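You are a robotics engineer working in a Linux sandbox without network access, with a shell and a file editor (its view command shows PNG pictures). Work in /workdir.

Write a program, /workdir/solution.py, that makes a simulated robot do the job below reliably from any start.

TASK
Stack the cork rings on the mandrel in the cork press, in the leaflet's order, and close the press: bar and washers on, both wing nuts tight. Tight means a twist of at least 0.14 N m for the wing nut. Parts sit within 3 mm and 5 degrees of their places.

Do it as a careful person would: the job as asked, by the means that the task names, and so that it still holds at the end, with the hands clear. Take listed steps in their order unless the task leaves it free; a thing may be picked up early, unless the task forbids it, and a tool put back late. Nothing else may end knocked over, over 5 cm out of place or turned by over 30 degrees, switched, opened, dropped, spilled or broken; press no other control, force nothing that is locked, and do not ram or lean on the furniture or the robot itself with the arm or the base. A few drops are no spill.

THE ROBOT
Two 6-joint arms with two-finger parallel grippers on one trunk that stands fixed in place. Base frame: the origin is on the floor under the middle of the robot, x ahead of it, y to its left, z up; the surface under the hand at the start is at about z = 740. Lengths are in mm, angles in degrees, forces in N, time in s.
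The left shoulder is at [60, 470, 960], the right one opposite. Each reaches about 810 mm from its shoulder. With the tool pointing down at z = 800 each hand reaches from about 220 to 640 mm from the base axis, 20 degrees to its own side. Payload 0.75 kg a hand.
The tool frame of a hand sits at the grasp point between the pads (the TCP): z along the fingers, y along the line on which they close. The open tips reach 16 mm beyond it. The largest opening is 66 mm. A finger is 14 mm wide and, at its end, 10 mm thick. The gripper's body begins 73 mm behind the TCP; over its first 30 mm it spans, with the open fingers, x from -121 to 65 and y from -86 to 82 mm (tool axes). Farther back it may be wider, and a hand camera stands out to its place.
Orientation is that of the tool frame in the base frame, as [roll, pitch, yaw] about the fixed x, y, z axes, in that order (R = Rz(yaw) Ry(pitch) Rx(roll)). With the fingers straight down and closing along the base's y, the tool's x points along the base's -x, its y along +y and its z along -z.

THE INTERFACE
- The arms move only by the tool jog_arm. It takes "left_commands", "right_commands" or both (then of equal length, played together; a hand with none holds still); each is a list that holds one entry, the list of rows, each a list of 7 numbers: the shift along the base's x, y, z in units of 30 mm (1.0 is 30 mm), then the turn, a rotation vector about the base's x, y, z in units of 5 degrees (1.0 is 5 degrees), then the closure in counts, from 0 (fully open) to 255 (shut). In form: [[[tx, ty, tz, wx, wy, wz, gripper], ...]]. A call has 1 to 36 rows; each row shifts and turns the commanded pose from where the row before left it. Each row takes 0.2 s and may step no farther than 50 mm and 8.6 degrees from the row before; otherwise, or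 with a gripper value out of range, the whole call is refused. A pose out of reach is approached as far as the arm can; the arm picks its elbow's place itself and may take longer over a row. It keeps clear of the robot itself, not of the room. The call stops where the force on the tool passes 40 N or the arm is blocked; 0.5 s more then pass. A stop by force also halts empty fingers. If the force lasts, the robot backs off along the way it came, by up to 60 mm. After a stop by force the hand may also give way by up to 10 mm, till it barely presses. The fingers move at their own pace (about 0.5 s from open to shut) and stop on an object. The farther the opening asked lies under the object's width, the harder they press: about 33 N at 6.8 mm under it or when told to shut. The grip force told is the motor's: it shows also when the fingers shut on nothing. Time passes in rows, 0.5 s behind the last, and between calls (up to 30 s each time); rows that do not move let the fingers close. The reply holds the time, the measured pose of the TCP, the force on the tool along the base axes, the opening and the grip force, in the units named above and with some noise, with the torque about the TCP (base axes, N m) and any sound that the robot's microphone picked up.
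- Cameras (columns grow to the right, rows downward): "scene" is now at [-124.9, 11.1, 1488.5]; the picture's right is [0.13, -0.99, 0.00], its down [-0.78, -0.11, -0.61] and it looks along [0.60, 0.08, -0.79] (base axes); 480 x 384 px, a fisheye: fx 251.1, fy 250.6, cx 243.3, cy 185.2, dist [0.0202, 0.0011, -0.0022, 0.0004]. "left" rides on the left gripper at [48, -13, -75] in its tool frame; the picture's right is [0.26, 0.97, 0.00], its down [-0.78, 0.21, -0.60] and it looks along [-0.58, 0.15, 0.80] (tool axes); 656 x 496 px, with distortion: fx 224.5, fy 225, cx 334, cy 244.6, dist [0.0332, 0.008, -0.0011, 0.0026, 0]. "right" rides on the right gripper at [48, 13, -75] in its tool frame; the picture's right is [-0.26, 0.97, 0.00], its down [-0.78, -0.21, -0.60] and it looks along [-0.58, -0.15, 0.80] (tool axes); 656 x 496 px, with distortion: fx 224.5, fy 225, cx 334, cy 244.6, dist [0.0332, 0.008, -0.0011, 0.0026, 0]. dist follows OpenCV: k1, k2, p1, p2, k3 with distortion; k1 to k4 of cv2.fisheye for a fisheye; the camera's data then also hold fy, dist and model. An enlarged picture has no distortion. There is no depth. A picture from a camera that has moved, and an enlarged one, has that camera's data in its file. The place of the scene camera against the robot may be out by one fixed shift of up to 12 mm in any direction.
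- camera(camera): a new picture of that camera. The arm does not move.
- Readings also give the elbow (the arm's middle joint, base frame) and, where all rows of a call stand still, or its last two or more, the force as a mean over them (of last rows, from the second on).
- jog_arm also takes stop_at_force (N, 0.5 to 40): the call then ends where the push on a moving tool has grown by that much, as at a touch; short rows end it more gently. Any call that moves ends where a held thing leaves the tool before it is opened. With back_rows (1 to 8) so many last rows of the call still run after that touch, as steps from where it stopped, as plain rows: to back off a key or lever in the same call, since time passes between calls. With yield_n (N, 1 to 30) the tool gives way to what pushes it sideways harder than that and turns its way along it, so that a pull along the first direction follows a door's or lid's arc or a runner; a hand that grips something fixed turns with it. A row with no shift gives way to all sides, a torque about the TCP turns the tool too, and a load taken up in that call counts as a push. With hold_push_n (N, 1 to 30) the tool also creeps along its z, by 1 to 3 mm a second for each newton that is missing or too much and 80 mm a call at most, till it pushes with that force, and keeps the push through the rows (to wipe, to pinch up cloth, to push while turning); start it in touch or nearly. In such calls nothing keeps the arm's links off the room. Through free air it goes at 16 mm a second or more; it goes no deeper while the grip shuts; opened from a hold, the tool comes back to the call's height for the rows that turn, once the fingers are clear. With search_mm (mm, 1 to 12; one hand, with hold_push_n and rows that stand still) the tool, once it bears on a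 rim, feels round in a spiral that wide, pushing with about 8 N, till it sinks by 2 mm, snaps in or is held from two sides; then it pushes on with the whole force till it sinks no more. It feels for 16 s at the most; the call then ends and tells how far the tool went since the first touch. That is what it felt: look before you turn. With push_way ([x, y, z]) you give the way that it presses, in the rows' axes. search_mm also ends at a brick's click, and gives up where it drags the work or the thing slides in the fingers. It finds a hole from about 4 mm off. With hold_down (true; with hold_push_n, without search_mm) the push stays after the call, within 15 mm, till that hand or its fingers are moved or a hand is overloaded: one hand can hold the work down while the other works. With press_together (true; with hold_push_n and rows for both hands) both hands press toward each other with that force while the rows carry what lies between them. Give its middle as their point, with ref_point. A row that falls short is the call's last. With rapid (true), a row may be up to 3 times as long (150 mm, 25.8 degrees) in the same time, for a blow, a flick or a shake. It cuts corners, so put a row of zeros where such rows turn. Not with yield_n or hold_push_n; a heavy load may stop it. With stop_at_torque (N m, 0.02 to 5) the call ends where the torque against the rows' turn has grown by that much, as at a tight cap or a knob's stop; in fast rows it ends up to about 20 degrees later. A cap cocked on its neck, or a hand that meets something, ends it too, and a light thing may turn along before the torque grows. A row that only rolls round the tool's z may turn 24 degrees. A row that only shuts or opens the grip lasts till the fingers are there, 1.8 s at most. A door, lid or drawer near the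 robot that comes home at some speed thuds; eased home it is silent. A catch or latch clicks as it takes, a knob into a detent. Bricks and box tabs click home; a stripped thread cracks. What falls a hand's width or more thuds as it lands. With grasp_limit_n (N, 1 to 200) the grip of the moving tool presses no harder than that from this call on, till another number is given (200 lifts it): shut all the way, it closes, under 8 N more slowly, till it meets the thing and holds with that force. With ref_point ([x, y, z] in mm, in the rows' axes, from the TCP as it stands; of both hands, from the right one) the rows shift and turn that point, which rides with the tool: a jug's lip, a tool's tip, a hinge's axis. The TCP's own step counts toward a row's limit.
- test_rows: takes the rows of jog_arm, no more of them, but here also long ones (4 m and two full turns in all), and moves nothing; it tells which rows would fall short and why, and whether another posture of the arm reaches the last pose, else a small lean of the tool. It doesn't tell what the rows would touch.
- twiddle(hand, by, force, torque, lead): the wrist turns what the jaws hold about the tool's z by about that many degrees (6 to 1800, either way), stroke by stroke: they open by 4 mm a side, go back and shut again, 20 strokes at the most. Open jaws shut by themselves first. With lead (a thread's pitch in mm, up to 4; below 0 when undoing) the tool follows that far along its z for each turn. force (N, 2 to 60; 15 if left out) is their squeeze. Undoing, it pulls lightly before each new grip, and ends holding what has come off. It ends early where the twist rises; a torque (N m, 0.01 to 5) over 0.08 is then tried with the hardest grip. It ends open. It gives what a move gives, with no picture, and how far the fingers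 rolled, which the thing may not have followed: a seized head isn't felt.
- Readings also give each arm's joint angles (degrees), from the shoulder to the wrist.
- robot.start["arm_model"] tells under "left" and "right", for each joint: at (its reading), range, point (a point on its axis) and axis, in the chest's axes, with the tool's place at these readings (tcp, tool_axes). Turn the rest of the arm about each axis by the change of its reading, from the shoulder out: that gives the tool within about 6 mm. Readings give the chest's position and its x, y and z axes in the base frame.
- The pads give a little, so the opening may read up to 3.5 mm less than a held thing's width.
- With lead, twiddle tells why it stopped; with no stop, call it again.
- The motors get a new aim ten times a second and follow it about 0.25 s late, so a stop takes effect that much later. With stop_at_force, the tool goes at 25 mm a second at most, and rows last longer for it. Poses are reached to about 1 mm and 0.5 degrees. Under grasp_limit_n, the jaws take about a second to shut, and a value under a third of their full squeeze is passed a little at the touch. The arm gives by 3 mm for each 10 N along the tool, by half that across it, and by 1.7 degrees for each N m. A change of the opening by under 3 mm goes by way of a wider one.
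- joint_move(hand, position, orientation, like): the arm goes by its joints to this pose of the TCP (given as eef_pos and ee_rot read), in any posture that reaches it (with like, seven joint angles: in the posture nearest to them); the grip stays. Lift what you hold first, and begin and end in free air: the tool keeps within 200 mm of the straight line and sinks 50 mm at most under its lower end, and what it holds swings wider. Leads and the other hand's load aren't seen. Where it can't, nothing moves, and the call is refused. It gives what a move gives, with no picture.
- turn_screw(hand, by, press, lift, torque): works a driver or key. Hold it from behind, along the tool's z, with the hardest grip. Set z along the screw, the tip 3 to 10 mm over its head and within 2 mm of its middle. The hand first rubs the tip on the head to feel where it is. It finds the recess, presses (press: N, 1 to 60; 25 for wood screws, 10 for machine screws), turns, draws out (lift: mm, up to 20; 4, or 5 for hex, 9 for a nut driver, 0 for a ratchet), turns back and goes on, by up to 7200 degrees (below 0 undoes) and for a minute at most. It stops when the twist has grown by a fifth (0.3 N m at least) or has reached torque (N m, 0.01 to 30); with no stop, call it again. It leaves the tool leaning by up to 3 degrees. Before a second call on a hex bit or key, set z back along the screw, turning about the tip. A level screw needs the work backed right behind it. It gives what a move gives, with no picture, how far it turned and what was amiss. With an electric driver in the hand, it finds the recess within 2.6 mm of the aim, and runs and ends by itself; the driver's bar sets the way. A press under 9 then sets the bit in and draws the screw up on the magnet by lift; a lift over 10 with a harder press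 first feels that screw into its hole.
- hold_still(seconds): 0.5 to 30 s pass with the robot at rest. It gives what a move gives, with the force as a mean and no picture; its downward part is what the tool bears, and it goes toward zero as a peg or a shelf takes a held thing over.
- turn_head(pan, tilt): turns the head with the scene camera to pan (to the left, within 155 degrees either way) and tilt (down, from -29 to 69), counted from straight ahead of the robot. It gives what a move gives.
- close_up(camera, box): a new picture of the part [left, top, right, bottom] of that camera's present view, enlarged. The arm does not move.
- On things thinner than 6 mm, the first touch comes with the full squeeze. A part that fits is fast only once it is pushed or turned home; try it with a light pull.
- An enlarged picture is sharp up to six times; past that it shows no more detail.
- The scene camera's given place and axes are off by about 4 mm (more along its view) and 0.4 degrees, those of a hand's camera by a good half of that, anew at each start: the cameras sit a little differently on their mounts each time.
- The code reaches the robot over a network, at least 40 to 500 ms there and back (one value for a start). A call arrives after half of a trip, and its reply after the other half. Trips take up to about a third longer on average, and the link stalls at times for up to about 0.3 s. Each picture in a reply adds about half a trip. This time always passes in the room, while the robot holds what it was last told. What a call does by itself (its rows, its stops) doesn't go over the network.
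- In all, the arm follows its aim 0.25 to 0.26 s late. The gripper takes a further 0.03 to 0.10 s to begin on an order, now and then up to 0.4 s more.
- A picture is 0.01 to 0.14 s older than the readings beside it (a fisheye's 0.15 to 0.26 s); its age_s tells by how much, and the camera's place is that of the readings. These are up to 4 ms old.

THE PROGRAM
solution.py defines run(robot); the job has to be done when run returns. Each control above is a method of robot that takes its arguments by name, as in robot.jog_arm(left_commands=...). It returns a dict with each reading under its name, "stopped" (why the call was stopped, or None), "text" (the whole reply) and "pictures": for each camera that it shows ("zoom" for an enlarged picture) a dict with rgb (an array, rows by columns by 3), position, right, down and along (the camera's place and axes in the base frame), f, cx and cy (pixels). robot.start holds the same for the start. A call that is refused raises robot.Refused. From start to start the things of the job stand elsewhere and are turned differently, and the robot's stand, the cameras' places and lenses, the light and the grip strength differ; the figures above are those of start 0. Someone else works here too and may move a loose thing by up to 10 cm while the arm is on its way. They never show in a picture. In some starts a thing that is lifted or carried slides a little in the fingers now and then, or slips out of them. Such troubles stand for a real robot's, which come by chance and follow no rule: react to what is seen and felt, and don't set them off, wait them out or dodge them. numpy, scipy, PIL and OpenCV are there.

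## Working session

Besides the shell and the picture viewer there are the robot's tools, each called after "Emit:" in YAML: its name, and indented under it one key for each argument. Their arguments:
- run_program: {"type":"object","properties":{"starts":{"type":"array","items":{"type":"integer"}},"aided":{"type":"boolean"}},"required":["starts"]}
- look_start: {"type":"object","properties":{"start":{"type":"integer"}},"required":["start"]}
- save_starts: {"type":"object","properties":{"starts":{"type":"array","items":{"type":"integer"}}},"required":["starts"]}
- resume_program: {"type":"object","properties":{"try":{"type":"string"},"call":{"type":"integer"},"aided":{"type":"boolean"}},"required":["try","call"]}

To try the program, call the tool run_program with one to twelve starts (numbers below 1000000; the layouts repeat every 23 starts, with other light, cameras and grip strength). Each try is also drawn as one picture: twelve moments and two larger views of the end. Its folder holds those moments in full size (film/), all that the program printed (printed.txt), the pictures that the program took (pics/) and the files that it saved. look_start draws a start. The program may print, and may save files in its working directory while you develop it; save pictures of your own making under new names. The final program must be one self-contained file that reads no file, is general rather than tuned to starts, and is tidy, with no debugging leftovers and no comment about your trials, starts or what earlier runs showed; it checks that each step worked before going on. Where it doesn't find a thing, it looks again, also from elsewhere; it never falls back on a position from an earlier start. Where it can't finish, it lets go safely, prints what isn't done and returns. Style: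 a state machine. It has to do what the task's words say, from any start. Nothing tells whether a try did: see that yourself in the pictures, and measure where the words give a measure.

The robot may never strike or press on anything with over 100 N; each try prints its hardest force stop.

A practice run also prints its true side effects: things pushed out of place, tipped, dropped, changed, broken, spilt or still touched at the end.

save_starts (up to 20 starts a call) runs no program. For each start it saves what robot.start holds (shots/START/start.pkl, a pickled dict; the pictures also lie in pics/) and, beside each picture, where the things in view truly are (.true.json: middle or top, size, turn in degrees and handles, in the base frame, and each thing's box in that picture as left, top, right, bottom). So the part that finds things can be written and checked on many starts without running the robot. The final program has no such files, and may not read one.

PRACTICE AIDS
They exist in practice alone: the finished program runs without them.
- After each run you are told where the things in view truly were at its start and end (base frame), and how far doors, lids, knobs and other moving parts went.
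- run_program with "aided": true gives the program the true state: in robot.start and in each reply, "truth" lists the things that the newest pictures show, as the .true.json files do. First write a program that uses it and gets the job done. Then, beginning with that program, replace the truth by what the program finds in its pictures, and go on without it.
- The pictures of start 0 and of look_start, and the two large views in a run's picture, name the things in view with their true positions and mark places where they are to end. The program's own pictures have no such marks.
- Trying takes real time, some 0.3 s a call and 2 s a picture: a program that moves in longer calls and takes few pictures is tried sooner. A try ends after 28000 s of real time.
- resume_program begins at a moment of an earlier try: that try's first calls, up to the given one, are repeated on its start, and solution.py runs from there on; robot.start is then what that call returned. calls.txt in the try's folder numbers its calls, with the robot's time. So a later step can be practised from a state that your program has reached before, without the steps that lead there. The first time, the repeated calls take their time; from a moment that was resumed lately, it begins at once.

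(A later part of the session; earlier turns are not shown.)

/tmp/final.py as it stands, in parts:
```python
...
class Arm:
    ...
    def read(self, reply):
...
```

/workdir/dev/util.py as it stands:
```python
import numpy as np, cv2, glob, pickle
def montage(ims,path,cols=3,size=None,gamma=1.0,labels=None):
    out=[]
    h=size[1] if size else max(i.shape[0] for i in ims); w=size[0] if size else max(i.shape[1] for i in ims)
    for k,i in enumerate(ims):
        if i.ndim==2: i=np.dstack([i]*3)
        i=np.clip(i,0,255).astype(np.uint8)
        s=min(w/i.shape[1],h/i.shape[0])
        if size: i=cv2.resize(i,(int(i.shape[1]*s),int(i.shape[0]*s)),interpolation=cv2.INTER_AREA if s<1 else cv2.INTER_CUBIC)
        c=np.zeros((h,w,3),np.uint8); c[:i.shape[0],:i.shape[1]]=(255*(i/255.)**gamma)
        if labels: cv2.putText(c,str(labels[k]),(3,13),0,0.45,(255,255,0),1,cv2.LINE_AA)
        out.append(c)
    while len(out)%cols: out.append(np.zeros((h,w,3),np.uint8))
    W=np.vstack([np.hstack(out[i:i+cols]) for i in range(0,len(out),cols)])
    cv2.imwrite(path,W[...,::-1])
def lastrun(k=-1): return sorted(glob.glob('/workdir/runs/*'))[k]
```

Emit:
run_program:
  starts: [301,302,303,304,305,306]

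```text
start 301: the program ran to its end; ended at 1811 s after 934 calls; force stops 0; side effects: none; picture: runs/044_start301/film.png
truly, at the start (base frame, mm): burl cork ring middle [477.0, 408.0, 754.0], turned -107.0 degrees; burl cork ring middle [463.0, 485.0, 746.0], turned 22.0 degrees; trim cork ring middle [625.0, 294.0, 743.0], turned -129.0 degrees; plain cork ring middle [356.0, 138.0, 746.0], turned -16.0 degrees; plain cork ring middle [339.0, 55.0, 746.0], turned 179.0 degrees; plain cork ring middle [402.0, 242.0, 758.0], turned 161.0 degrees; trim cork ring middle [621.0, 140.0, 743.0], turned 16.0 degrees; plain cork ring middle [367.0, 305.0, 751.0], turned -4.0 degrees; plain cork ring middle [411.0, -68.0, 746.0], turned 48.0 degrees; plain cork ring middle [576.0, 70.0, 746.0], turned -133.0 degrees; trim cork ring middle [488.0, 135.0, 746.0], turned -29.0 degrees; burl cork ring middle [448.0, 182.0, 754.0], turned 168.0 degrees; steel mandrel middle [537.0, -306.0, 836.0], turned 91.0 degrees; press bar middle [420.0, -238.0, 760.0], turned -110.0 degrees; wide washer middle [607.0, -257.0, 741.0], turned 155.0 degrees; wide washer middle [401.0, 27.0, 741.0], turned 37.0 degrees
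truly, at the end (base frame, mm): burl cork ring middle [475.0, 20.0, 776.0], turned -13.0 degrees; burl cork ring middle [475.0, 20.0, 896.0], turned -110.0 degrees; trim cork ring middle [475.0, 20.0, 798.0], turned -147.0 degrees; plain cork ring middle [475.0, 20.0, 833.0], turned -102.0 degrees; plain cork ring middle [475.0, 20.0, 820.0], turned -165.0 degrees; plain cork ring middle [475.0, 20.0, 808.0], turned -78.0 degrees; trim cork ring middle [475.0, 20.0, 842.0], turned -12.0 degrees; plain cork ring middle [475.0, 20.0, 852.0], turned 87.0 degrees; plain cork ring middle [475.0, 20.0, 864.0], turned -8.0 degrees; plain cork ring middle [475.0, 20.0, 877.0], turned -128.0 degrees; trim cork ring middle [475.0, 20.0, 887.0], turned 13.0 degrees; burl cork ring middle [475.0, 20.0, 789.0], turned 145.0 degrees; steel mandrel middle [475.0, 20.0, 832.0], turned 139.0 degrees; press bar middle [474.0, 20.0, 909.0], turned -90.0 degrees; wide washer middle [475.0, -38.0, 917.0], turned 170.0 degrees; wide washer middle [475.0, 78.0, 917.0], turned 2.0 degrees
The press is stacked and closed.

start 302: the program ran to its end; ended at 1845 s after 1104 calls; force stops 0; side effects: none; picture: runs/044_start302/film.png
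truly, at the start (base frame, mm): burl cork ring middle [270.0, 284.0, 746.0], turned 37.0 degrees; burl cork ring middle [327.0, 403.0, 746.0], turned 67.0 degrees; trim cork ring middle [394.0, 183.0, 751.0], turned 144.0 degrees; plain cork ring middle [460.0, 155.0, 754.0], turned 91.0 degrees; plain cork ring middle [550.0, 66.0, 746.0], turned -17.0 degrees; plain cork ring middle [327.0, 41.0, 746.0], turned -174.0 degrees; trim cork ring middle [533.0, 127.0, 748.0], turned -138.0 degrees; plain cork ring middle [623.0, 373.0, 746.0], turned -112.0 degrees; plain cork ring middle [269.0, 60.0, 746.0], turned -109.0 degrees; plain cork ring middle [594.0, 247.0, 746.0], turned 85.0 degrees; trim cork ring middle [472.0, 42.0, 746.0], turned -105.0 degrees; burl cork ring middle [274.0, 220.0, 746.0], turned 112.0 degrees; steel mandrel middle [512.0, -360.0, 836.0], turned 93.0 degrees; press bar middle [523.0, -463.0, 747.0], turned -28.0 degrees; wide washer middle [288.0, -60.0, 741.0], turned 60.0 degrees; wide washer middle [423.0, -417.0, 741.0], turned 20.0 degrees
truly, at the end (base frame, mm): burl cork ring middle [425.0, -29.0, 896.0], turned 120.0 degrees; burl cork ring middle [425.0, -30.0, 776.0], turned 179.0 degrees; trim cork ring middle [425.0, -30.0, 798.0], turned 113.0 degrees; plain cork ring middle [425.0, -30.0, 864.0], turned 18.0 degrees; plain cork ring middle [425.0, -30.0, 877.0], turned -30.0 degrees; plain cork ring middle [425.0, -30.0, 808.0], turned -154.0 degrees; trim cork ring middle [425.0, -30.0, 842.0], turned 170.0 degrees; plain cork ring middle [425.0, -30.0, 852.0], turned -140.0 degrees; plain cork ring middle [425.0, -30.0, 820.0], turned -149.0 degrees; plain cork ring middle [425.0, -30.0, 833.0], turned 6.0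 degrees; trim cork ring middle [425.0, -30.0, 886.0], turned -69.0 degrees; burl cork ring middle [425.0, -30.0, 789.0], turned -121.0 degrees; steel mandrel middle [425.0, -30.0, 832.0], turned 150.0 degrees; press bar middle [425.0, -29.0, 909.0], turned 89.0 degrees; wide washer middle [426.0, -88.0, 917.0], turned 62.0 degrees; wide washer middle [425.0, 28.0, 917.0], turned 170.0 degrees
The press is stacked and closed.

start 303: the program ran to its end; ended at 2149 s after 1175 calls; force stops 0; side effects: none; picture: runs/044_start303/film.png
truly, at the start (base frame, mm): burl cork ring middle [654.0, 352.0, 746.0], turned -68.0 degrees; burl cork ring middle [501.0, 353.0, 754.0], turned 20.0 degrees; trim cork ring middle [419.0, 50.0, 743.0], turned 2.0 degrees; plain cork ring middle [715.0, 290.0, 746.0], turned 90.0 degrees; plain cork ring middle [418.0, -53.0, 746.0], turned -157.0 degrees; plain cork ring middle [620.0, 49.0, 746.0], turned 74.0 degrees; trim cork ring middle [506.0, 97.0, 743.0], turned 127.0 degrees; plain cork ring middle [418.0, 340.0, 751.0], turned -16.0 degrees; plain cork ring middle [511.0, 295.0, 754.0], turned 47.0 degrees; plain cork ring middle [366.0, 229.0, 746.0], turned 160.0 degrees; trim cork ring middle [401.0, 397.0, 743.0], turned -16.0 degrees; burl cork ring middle [545.0, 432.0, 746.0], turned -83.0 degrees; steel mandrel middle [617.0, -380.0, 836.0], turned 92.0 degrees; press bar middle [469.0, -485.0, 747.0], turned -56.0 degrees; wide washer middle [540.0, -151.0, 741.0], turned 41.0 degrees; wide washer middle [423.0, 14.0, 741.0], turned -5.0 degrees
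truly, at the end (base frame, mm): burl cork ring middle [525.0, -29.0, 896.0], turned -147.0 degrees; burl cork ring middle [525.0, -30.0, 776.0], turned 86.0 degrees; trim cork ring middle [525.0, -30.0, 798.0], turned -14.0 degrees; plain cork ring middle [525.0, -29.0, 852.0], turned 31.0 degrees; plain cork ring middle [525.0, -29.0, 808.0], turned -150.0 degrees; plain cork ring middle [525.0, -29.0, 877.0], turned 75.0 degrees; trim cork ring middle [525.0, -29.0, 842.0], turned 166.0 degrees; plain cork ring middle [525.0, -29.0, 864.0], turned 87.0 degrees; plain cork ring middle [525.0, -29.0, 820.0], turned 136.0 degrees; plain cork ring middle [525.0, -29.0, 833.0], turned 93.0 degrees; trim cork ring middle [525.0, -29.0, 886.0], turned 33.0 degrees; burl cork ring middle [525.0, -30.0, 789.0], turned -9.0 degrees; steel mandrel middle [525.0, -29.0, 832.0], turned 121.0 degrees; press bar middle [525.0, -30.0, 909.0], turned 90.0 degrees; wide washer middle [525.0, 29.0, 917.0], turned -30.0 degrees; wide washer middle [525.0, -87.0, 917.0], turned 45.0 degrees
The press is stacked and closed.

start 304: the program ran to its end; ended at 2292 s after 1198 calls; force stops 0; side effects: none; picture: runs/044_start304/film.png
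truly, at the start (base frame, mm): burl cork ring middle [463.0, 49.0, 746.0], turned -115.0 degrees; burl cork ring middle [640.0, 82.0, 746.0], turned 14.0 degrees; trim cork ring middle [379.0, 225.0, 751.0], turned 124.0 degrees; plain cork ring middle [319.0, 279.0, 746.0], turned -167.0 degrees; plain cork ring middle [433.0, 404.0, 746.0], turned -63.0 degrees; plain cork ring middle [611.0, 189.0, 746.0], turned -68.0 degrees; trim cork ring middle [335.0, -25.0, 743.0], turned -132.0 degrees; plain cork ring middle [405.0, 4.0, 746.0], turned -154.0 degrees; plain cork ring middle [352.0, -118.0, 746.0], turned -76.0 degrees; plain cork ring middle [567.0, -17.0, 746.0], turned -44.0 degrees; trim cork ring middle [516.0, 297.0, 751.0], turned -147.0 degrees; burl cork ring middle [640.0, -124.0, 746.0], turned 91.0 degrees; steel mandrel middle [488.0, -394.0, 836.0], turned 99.0 degrees; press bar middle [372.0, -215.0, 747.0], turned -172.0 degrees; wide washer middle [511.0, -296.0, 746.0], turned -13.0 degrees; wide washer middle [409.0, -510.0, 741.0], turned -43.0 degrees
truly, at the end (base frame, mm): burl cork ring middle [475.0, -80.0, 789.0], turned -120.0 degrees; burl cork ring middle [475.0, -79.0, 896.0], turned 5.0 degrees; trim cork ring middle [475.0, -79.0, 887.0], turned -149.0 degrees; plain cork ring middle [475.0, -79.0, 864.0], turned -97.0 degrees; plain cork ring middle [475.0, -79.0, 833.0], turned -6.0 degrees; plain cork ring middle [475.0, -79.0, 852.0], turned -93.0 degrees; trim cork ring middle [475.0, -79.0, 842.0], turned -112.0 degrees; plain cork ring middle [475.0, -79.0, 820.0], turned -153.0 degrees; plain cork ring middle [475.0, -80.0, 808.0], turned -10.0 degrees; plain cork ring middle [475.0, -79.0, 877.0], turned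 -52.0 degrees; trim cork ring middle [475.0, -80.0, 798.0], turned 120.0 degrees; burl cork ring middle [475.0, -80.0, 776.0], turned 30.0 degrees; steel mandrel middle [475.0, -80.0, 832.0], turned 174.0 degrees; press bar middle [476.0, -80.0, 909.0], turned -90.0 degrees; wide washer middle [475.0, -138.0, 917.0], turned 63.0 degrees; wide washer middle [476.0, -22.0, 917.0], turned 112.0 degrees
The press is stacked and closed.

start 305: the program ran to its end; ended at 1775 s after 1011 calls; force stops 0; side effects: none; picture: runs/044_start305/film.png
truly, at the start (base frame, mm): burl cork ring middle [599.0, 212.0, 746.0], turned 40.0 degrees; burl cork ring middle [340.0, -33.0, 746.0], turned -27.0 degrees; trim cork ring middle [614.0, -111.0, 743.0], turned -81.0 degrees; plain cork ring middle [373.0, 120.0, 759.0], turned 131.0 degrees; plain cork ring middle [285.0, 308.0, 746.0], turned 79.0 degrees; plain cork ring middle [280.0, -206.0, 746.0], turned 74.0 degrees; trim cork ring middle [531.0, -80.0, 743.0], turned 105.0 degrees; plain cork ring middle [529.0, 106.0, 752.0], turned -24.0 degrees; plain cork ring middle [462.0, 173.0, 754.0], turned -45.0 degrees; plain cork ring middle [526.0, -186.0, 746.0], turned -34.0 degrees; trim cork ring middle [271.0, 111.0, 743.0], turned -89.0 degrees; burl cork ring middle [468.0, 69.0, 754.0], turned -69.0 degrees; steel mandrel middle [491.0, -470.0, 836.0], turned 90.0 degrees; press bar middle [511.0, -320.0, 755.0], turned 135.0 degrees; wide washer middle [492.0, -257.0, 741.0], turned -125.0 degrees; wing nut middle [275.0, -408.0, 749.0], turned -31.0 degrees
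truly, at the end (base frame, mm): burl cork ring middle [425.0, -131.0, 896.0], turned -60.0 degrees; burl cork ring middle [425.0, -130.0, 776.0], turned -30.0 degrees; trim cork ring middle [425.0, -130.0, 798.0], turned -117.0 degrees; plain cork ring middle [425.0, -130.0, 833.0], turned 67.0 degrees; plain cork ring middle [425.0, -130.0, 877.0], turned 154.0 degrees; plain cork ring middle [425.0, -130.0, 808.0], turned 85.0 degrees; trim cork ring middle [425.0, -130.0, 842.0], turned 133.0 degrees; plain cork ring middle [425.0, -130.0, 864.0], turned -72.0 degrees; plain cork ring middle [425.0, -130.0, 852.0], turned -167.0 degrees; plain cork ring middle [425.0, -130.0, 820.0], turned -90.0 degrees; trim cork ring middle [425.0, -130.0, 886.0], turned -133.0 degrees; burl cork ring middle [425.0, -130.0, 789.0], turned -90.0 degrees; steel mandrel middle [425.0, -130.0, 832.0], turned 0.0 degrees; press bar middle [425.0, -130.0, 909.0], turned -90.0 degrees; wide washer middle [425.0, -72.0, 917.0], turned -159.0 degrees; wide washer middle [425.0, -188.0, 917.0], turned -111.0 degrees
The press is stacked and closed.

start 306: the program ran to its end; ended at 2251 s after 1010 calls; force stops 1, the hardest at 62 N; side effects: none; picture: runs/044_start306/film.png
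truly, at the start (base frame, mm): burl cork ring middle [351.0, 238.0, 760.0], turned -13.0 degrees; burl cork ring middle [482.0, 396.0, 746.0], turned -99.0 degrees; trim cork ring middle [561.0, -6.0, 743.0], turned -12.0 degrees; plain cork ring middle [459.0, 70.0, 746.0], turned 110.0 degrees; plain cork ring middle [281.0, 365.0, 757.0], turned 13.0 degrees; plain cork ring middle [268.0, 37.0, 746.0], turned -119.0 degrees; trim cork ring middle [564.0, 290.0, 743.0], turned -70.0 degrees; plain cork ring middle [324.0, 160.0, 754.0], turned -119.0 degrees; plain cork ring middle [312.0, 422.0, 746.0], turned -153.0 degrees; plain cork ring middle [459.0, 242.0, 751.0], turned -175.0 degrees; trim cork ring middle [421.0, 331.0, 755.0], turned -97.0 degrees; burl cork ring middle [371.0, -139.0, 750.0], turned 110.0 degrees; steel mandrel middle [423.0, -360.0, 836.0], turned 88.0 degrees; press bar middle [488.0, -125.0, 747.0], turned -148.0 degrees; wide washer middle [283.0, 87.0, 741.0], turned 171.0 degrees; wide washer middle [331.0, -146.0, 741.0], turned 22.0 degrees
truly, at the end (base frame, mm): burl cork ring middle [375.0, -30.0, 776.0], turned -90.0 degrees; burl cork ring middle [375.0, -30.0, 789.0], turned 0.0 degrees; trim cork ring middle [374.0, -31.0, 886.0], turned 20.0 degrees; plain cork ring middle [375.0, -30.0, 820.0], turned 116.0 degrees; plain cork ring middle [374.0, -31.0, 852.0], turned -170.0 degrees; plain cork ring middle [374.0, -31.0, 877.0], turned 162.0 degrees; trim cork ring middle [374.0, -31.0, 842.0], turned -80.0 degrees; plain cork ring middle [374.0, -30.0, 833.0], turned 135.0 degrees; plain cork ring middle [374.0, -31.0, 864.0], turned -115.0 degrees; plain cork ring middle [375.0, -30.0, 808.0], turned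 100.0 degrees; trim cork ring middle [375.0, -30.0, 798.0], turned 0.0 degrees; burl cork ring middle [374.0, -31.0, 896.0], turned 44.0 degrees; steel mandrel middle [375.0, -30.0, 832.0], turned -30.0 degrees; press bar middle [376.0, -30.0, 909.0], turned -90.0 degrees; wide washer middle [374.0, 28.0, 917.0], turned -179.0 degrees; wide washer middle [376.0, -88.0, 917.0], turned 17.0 degrees
The press is stacked and closed.
```

```bash
cd /workdir; for d in runs/044_*; do echo $d; cat $d/printed.txt; tail -1 $d/calls.txt | cut -c1-150; done
```

```text
runs/044_start301
The press is stacked and closed.
934 1810.6 s jog_arm
runs/044_start302
The press is stacked and closed.
1104 1845.4 s jog_arm
runs/044_start303
The press is stacked and closed.
1175 2148.4 s jog_arm
runs/044_start304
The press is stacked and closed.
1198 2291.6 s jog_arm
runs/044_start305
The press is stacked and closed.
1011 1775.2 s jog_arm
runs/044_start306
The press is stacked and closed.
1010 2251.0 s jog_arm
```

```bash
cd /workdir; ls runs/044_start306 runs/044_start306/film; grep -n -v "jog_arm$\|camera$\|close_up$" runs/044_start306/calls.txt | grep -v joint_move | head -40; head -5 runs/044_start306/calls.txt; ls runs/044_start306/pics | wc -l
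```

```text
runs/044_start306:
calls.txt
film
film.png
pics
printed.txt
solution.py

runs/044_start306/film:
00_0s.png
01_77s.png
02_141s.png
03_227s.png
04_358s.png
05_550s.png
06_759s.png
07_1008s.png
08_1255s.png
09_1561s.png
10_1923s.png
11_2251s.png
3:3 7.9 s turn_head
1 2.8 s jog_arm
2 6.6 s jog_arm
3 7.9 s turn_head
4 8.0 s close_up
5 8.2 s close_up
396
```

View /workdir/runs/044_start306/film.png

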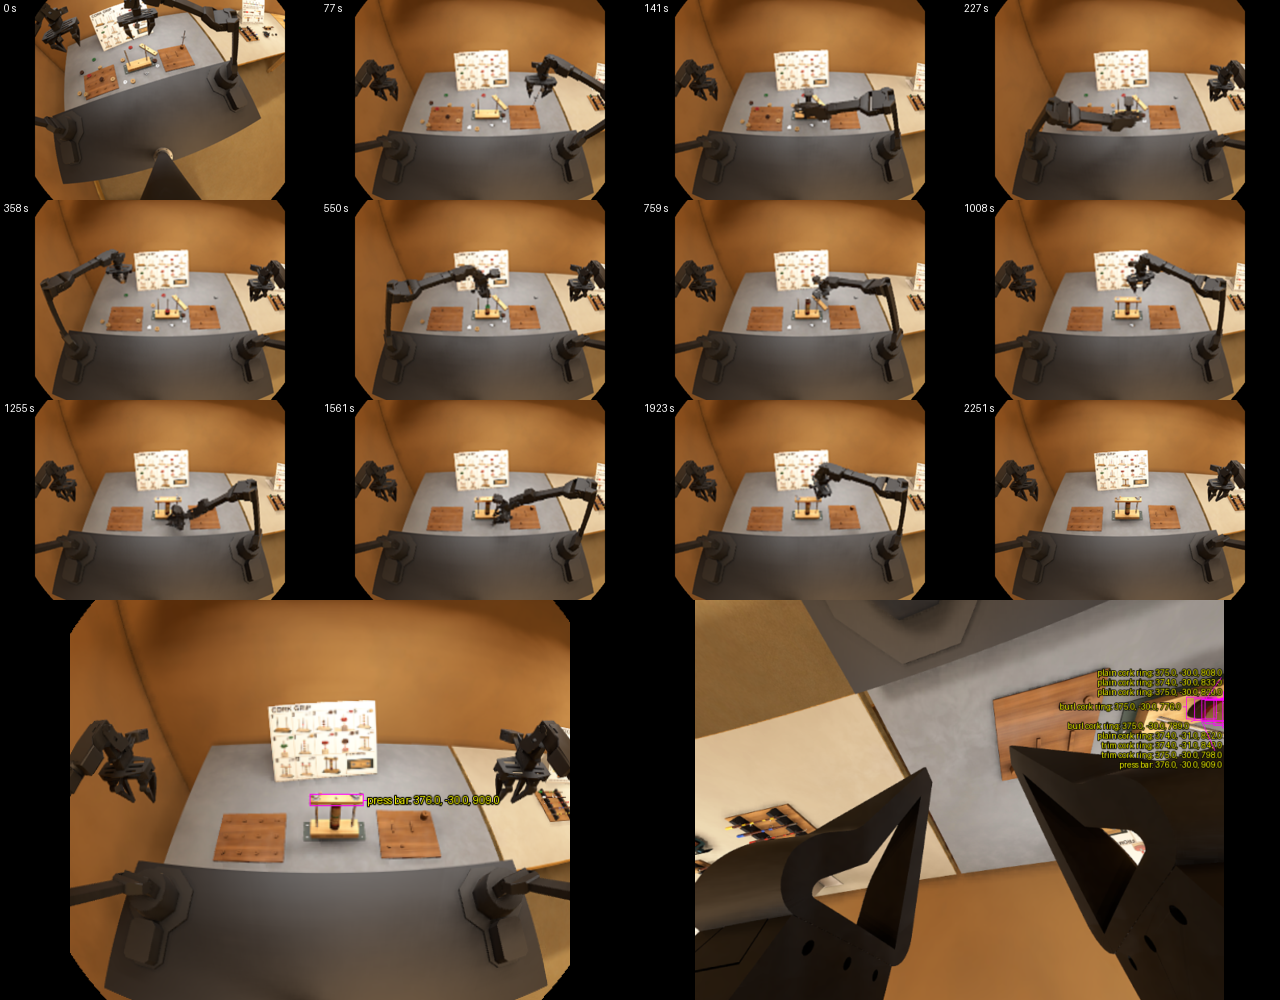

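```bash
cd /workdir; python3 - <<'EOF'
import glob, json, os
fs=sorted(glob.glob('runs/044_start306/pics/*.json'))
print(len(fs), open(fs[40]).read()[:600])
print([os.path.basename(f) for f in sorted(glob.glob('runs/044_start306/pics/*'))[-14:]])
L=[l.split() for l in open('runs/044_start306/calls.txt')]
s=''; t0=0
for l in L:
    t=float(l[1]); c={'jog_arm':'j','close_up':'Z','camera':'C','joint_move':'M','turn_head':'H'}.get(l[3],l[3])
    if int(l[0])%50==1: s+=f'\n{l[0]} {t:.0f}s '
    s+=c+(f'{t-t0:.0f}' if t-t0>4.5 else ''); t0=t
print(s)
EOF
cat dev/show.py
```

```text
198 {"position": [321.9, 43.2, 1060.1], "right": [0.6754, 0.7341, -0.0701], "down": [0.5184, -0.4049, 0.7532], "along": [0.5245, -0.5451, -0.6541], "f": 224.5, "cx": 334.0, "cy": 244.6, "fy": 225.0, "dist": [0.0332, 0.008, -0.0011, 0.0026, 0], "model": "radial", "age_s": 0.019}
['875_zoom.json', '875_zoom.png', '881_zoom.json', '881_zoom.png', '887_zoom.json', '887_zoom.png', '918_zoom.json', '918_zoom.png', '946_left.json', '946_left.png', '947_zoom.json', '947_zoom.png', '977_zoom.json', '977_zoom.png']

1 3s jjHZZZZZZZZZZM29jjjZjZCjjCj6jCjjCjjMjjjZjZCjjCj6jCjjCj
51 113s j7jCZjZjjjj8jjjCZjjjjjjjjjZjjjjjjCZjZjjjjjjjj5jjCZjjj
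101 200s jjjZjjjjjjjZjjjCZjjj6jCZjZjjjj7jjCZjjjjZjjjjjjjZjjjj5
151 294s jCZjZjjjj7jjCZjjjjZjjjjZjjjjjCZjZjjjjjjjjjjCZjjjZjj
201 375s jjjjjZjjjjCZjZjjjjjjCZjjjjjZjjjjZjjjjCZjZjjjj6jjCZj
251 457s jjjjZjjjjZjjjjCZjZjjjjjj6jjCZjjjjjZjjjjZjjj6jCZjZjjj
301 533s jjjj6j5jjCZjjjjjZjjjjZjjjjCZjZjjjjjj6jCZjjjjZjjjjZjjj
351 624s j6jjCZjZjjjjjjjjjjCZjjjjZjjjjjjZjjjCZjZjjjjjjCZjjjj
401 698s ZjjjjZjjjjjCZjZjjjjjjjjCZjjjjjZjjjjZjjjjCZjZjjjjjj
451 774s CjjjjjjjZjjjjjCZjZjjjj5jjjjjCZjjjjjjZj7jjj5jCZjZjjjjj
501 869s jjjjCZjjjjjjZjj5jCZj23jjjCZjjjjCZjZjjjjjjjjjjjCZjjjjj
551 970s jjjjjZj32j6jjCZjZjjjjj32jj6jj7jjjCZj23j6j7j32j7j31jj5jj7jjCZj22Zj13jj5jjj31
601 1289s Mj9j31j5j31jj31Mj8j31j5j31Mj5j32j7j32Mj5j32jjj6jjCZj23Zj10jjZj6jjjjjCjjjjjZjjjj7
651 1691s jjCZjZjjjjjjjCZjjjjjjjjjjjjjZjjjjjMCZjjjjjjjjZjjjj
701 1768s jjjjjZjjjjjZjjjjjZjjjjjjjZjjjjjZjjjjjZjjjjjZjjjjjj
751 1855s jj6jjjMCZjjjjjjjZjjjjjZjjjjjZjjjjjZjjjjjjjZjjjjjjjZ
801 1941s jjjjjZjjjjjZjjjjjZjjjjjZjjjjjjjjjjjjjjjjjjjjjjjjjj
851 2018s jjjjZjjjjjjjjjjjjjjjjjjjjMjjjjMCZjjjjjjjjjjjjjjjjj
901 2088s jjjjjjjjjjjjZjjjjjjjjjjjjjjjjjjjjjjjjjjMj5jjjMCZjjj
951 2162s jjjjj6jjjjMCZjjjjjjjjjjjMjjjjMCZjjjjjjjjjjjjjjjjjjj
1001 2236s jjMjjjCZjj
import sys,glob,cv2,os
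from util import *
# usage: show.py run_glob [pattern] [from] [to] [cols]
a=sys.argv[1:]; R=sorted(glob.glob('/workdir/runs/'+(a[0] if a else '*')))[-1]
F=[f for f in sorted(glob.glob(R+'/ov/*'+(a[1] if len(a)>1 else '')+'*')) if len(a)<3 or int(a[2])<=int(os.path.basename(f)[:4])<=int(a[3])]
cols=int(a[4]) if len(a)>4 else 3; w={2:656,3:560,4:440,5:360,6:300}[cols]
montage([cv2.imread(f)[...,::-1] for f in F],'/workdir/pics/a.jpg',cols,(w,int(w*.765)),labels=[os.path.basename(f)[:-4] for f in F]); print(R,len(F))
```

```bash
cd /workdir/dev; cat > show2.py <<'EOF'
import sys,glob,cv2,os,re
from util import *
a=sys.argv[1:]; R='/workdir/runs/'+a[0]
n=lambda f:int(os.path.basename(f).split('_')[0])
F=sorted([f for f in glob.glob(R+'/pics/*.png') if int(a[1])<=n(f)<=int(a[2])],key=n)
cols=int(a[3]) if len(a)>3 else 5; w={2:656,3:560,4:440,5:360,6:300}[cols]
montage([cv2.imread(f)[...,::-1] for f in F],'/workdir/pics/a.jpg',cols,(w,int(w*.765)),labels=[os.path.basename(f)[:-4] for f in F]); print(R,len(F))
EOF
python3 show2.py 044_start306 500 665 5; sed -n 500,650p ../runs/044_start306/calls.txt | awk '{printf "%s:%s%s ", $1, $2, ($4=="jog_arm"?"":substr($4,1,2))}'
```

```text
/workdir/runs/044_start306 31
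500:867.2 501:869.2 502:871.3 503:874.7 504:876.9 505:877.0ca 506:877.2cl 507:878.7 508:880.5 509:882.3 510:883.1 511:885.5 512:887.1 513:887.2cl 514:890.5 515:895.2 516:897.4 517:897.5ca 518:897.7cl 519:920.4 520:922.7 521:926.3 522:928.1 523:928.2ca 524:928.4cl 525:932.9 526:935.4 527:937.4 528:938.8 529:938.9ca 530:939.1cl 531:941.1 532:941.2cl 533:942.8 534:944.0 535:945.2 536:946.4 537:947.6 538:948.8 539:950.4 540:952.4 541:954.4 542:958.6 543:960.6 544:960.7ca 545:960.9cl 546:962.4 547:964.0 548:966.0 549:967.7 550:969.1 551:970.5 552:971.9 553:972.7 554:974.7 555:976.3 556:976.4cl 557:1008.0 558:1014.5 559:1017.1 560:1018.7 561:1018.8ca 562:1019.1cl 563:1021.1 564:1021.2cl 565:1022.7 566:1024.5 567:1026.3 568:1028.1 569:1060.5 570:1063.5 571:1069.3 572:1071.7 573:1078.8 574:1081.7 575:1083.3 576:1084.5 577:1084.5ca 578:1084.8cl 579:1107.5 580:1113.8 581:1121.0 582:1152.6 583:1159.7 584:1191.1 585:1193.4 586:1198.5 587:1200.7 588:1207.3 589:1209.3 590:1210.9 591:1211.0ca 592:1211.3cl 593:1233.4 594:1233.5cl 595:1246.9 596:1247.7 597:1253.1 598:1255.0 599:1256.8 600:1288.2 601:1289.0jo 602:1298.1 603:1329.5 604:1334.1 605:1365.5 606:1369.7 607:1401.1 608:1402.0jo 609:1410.0 610:1441.4 611:1446.6 612:1478.0 613:1478.9jo 614:1484.0 615:1515.5 616:1522.8 617:1554.4 618:1555.4jo 619:1560.6 620:1592.2 621:1595.2 622:1597.4 623:1603.6 624:1606.4 625:1608.0 626:1608.1ca 627:1608.3cl 628:1631.4 629:1631.5cl 630:1641.0 631:1642.5 632:1644.5 633:1644.6cl 634:1650.1 635:1653.5 636:1657.1 637:1660.5 638:1662.1 639:1663.3 640:1663.4ca 641:1665.4 642:1668.2 643:1669.0 644:1670.6 645:1672.6 646:1672.7cl 647:1674.8 648:1679.0 649:1681.9 650:1689.1 
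```

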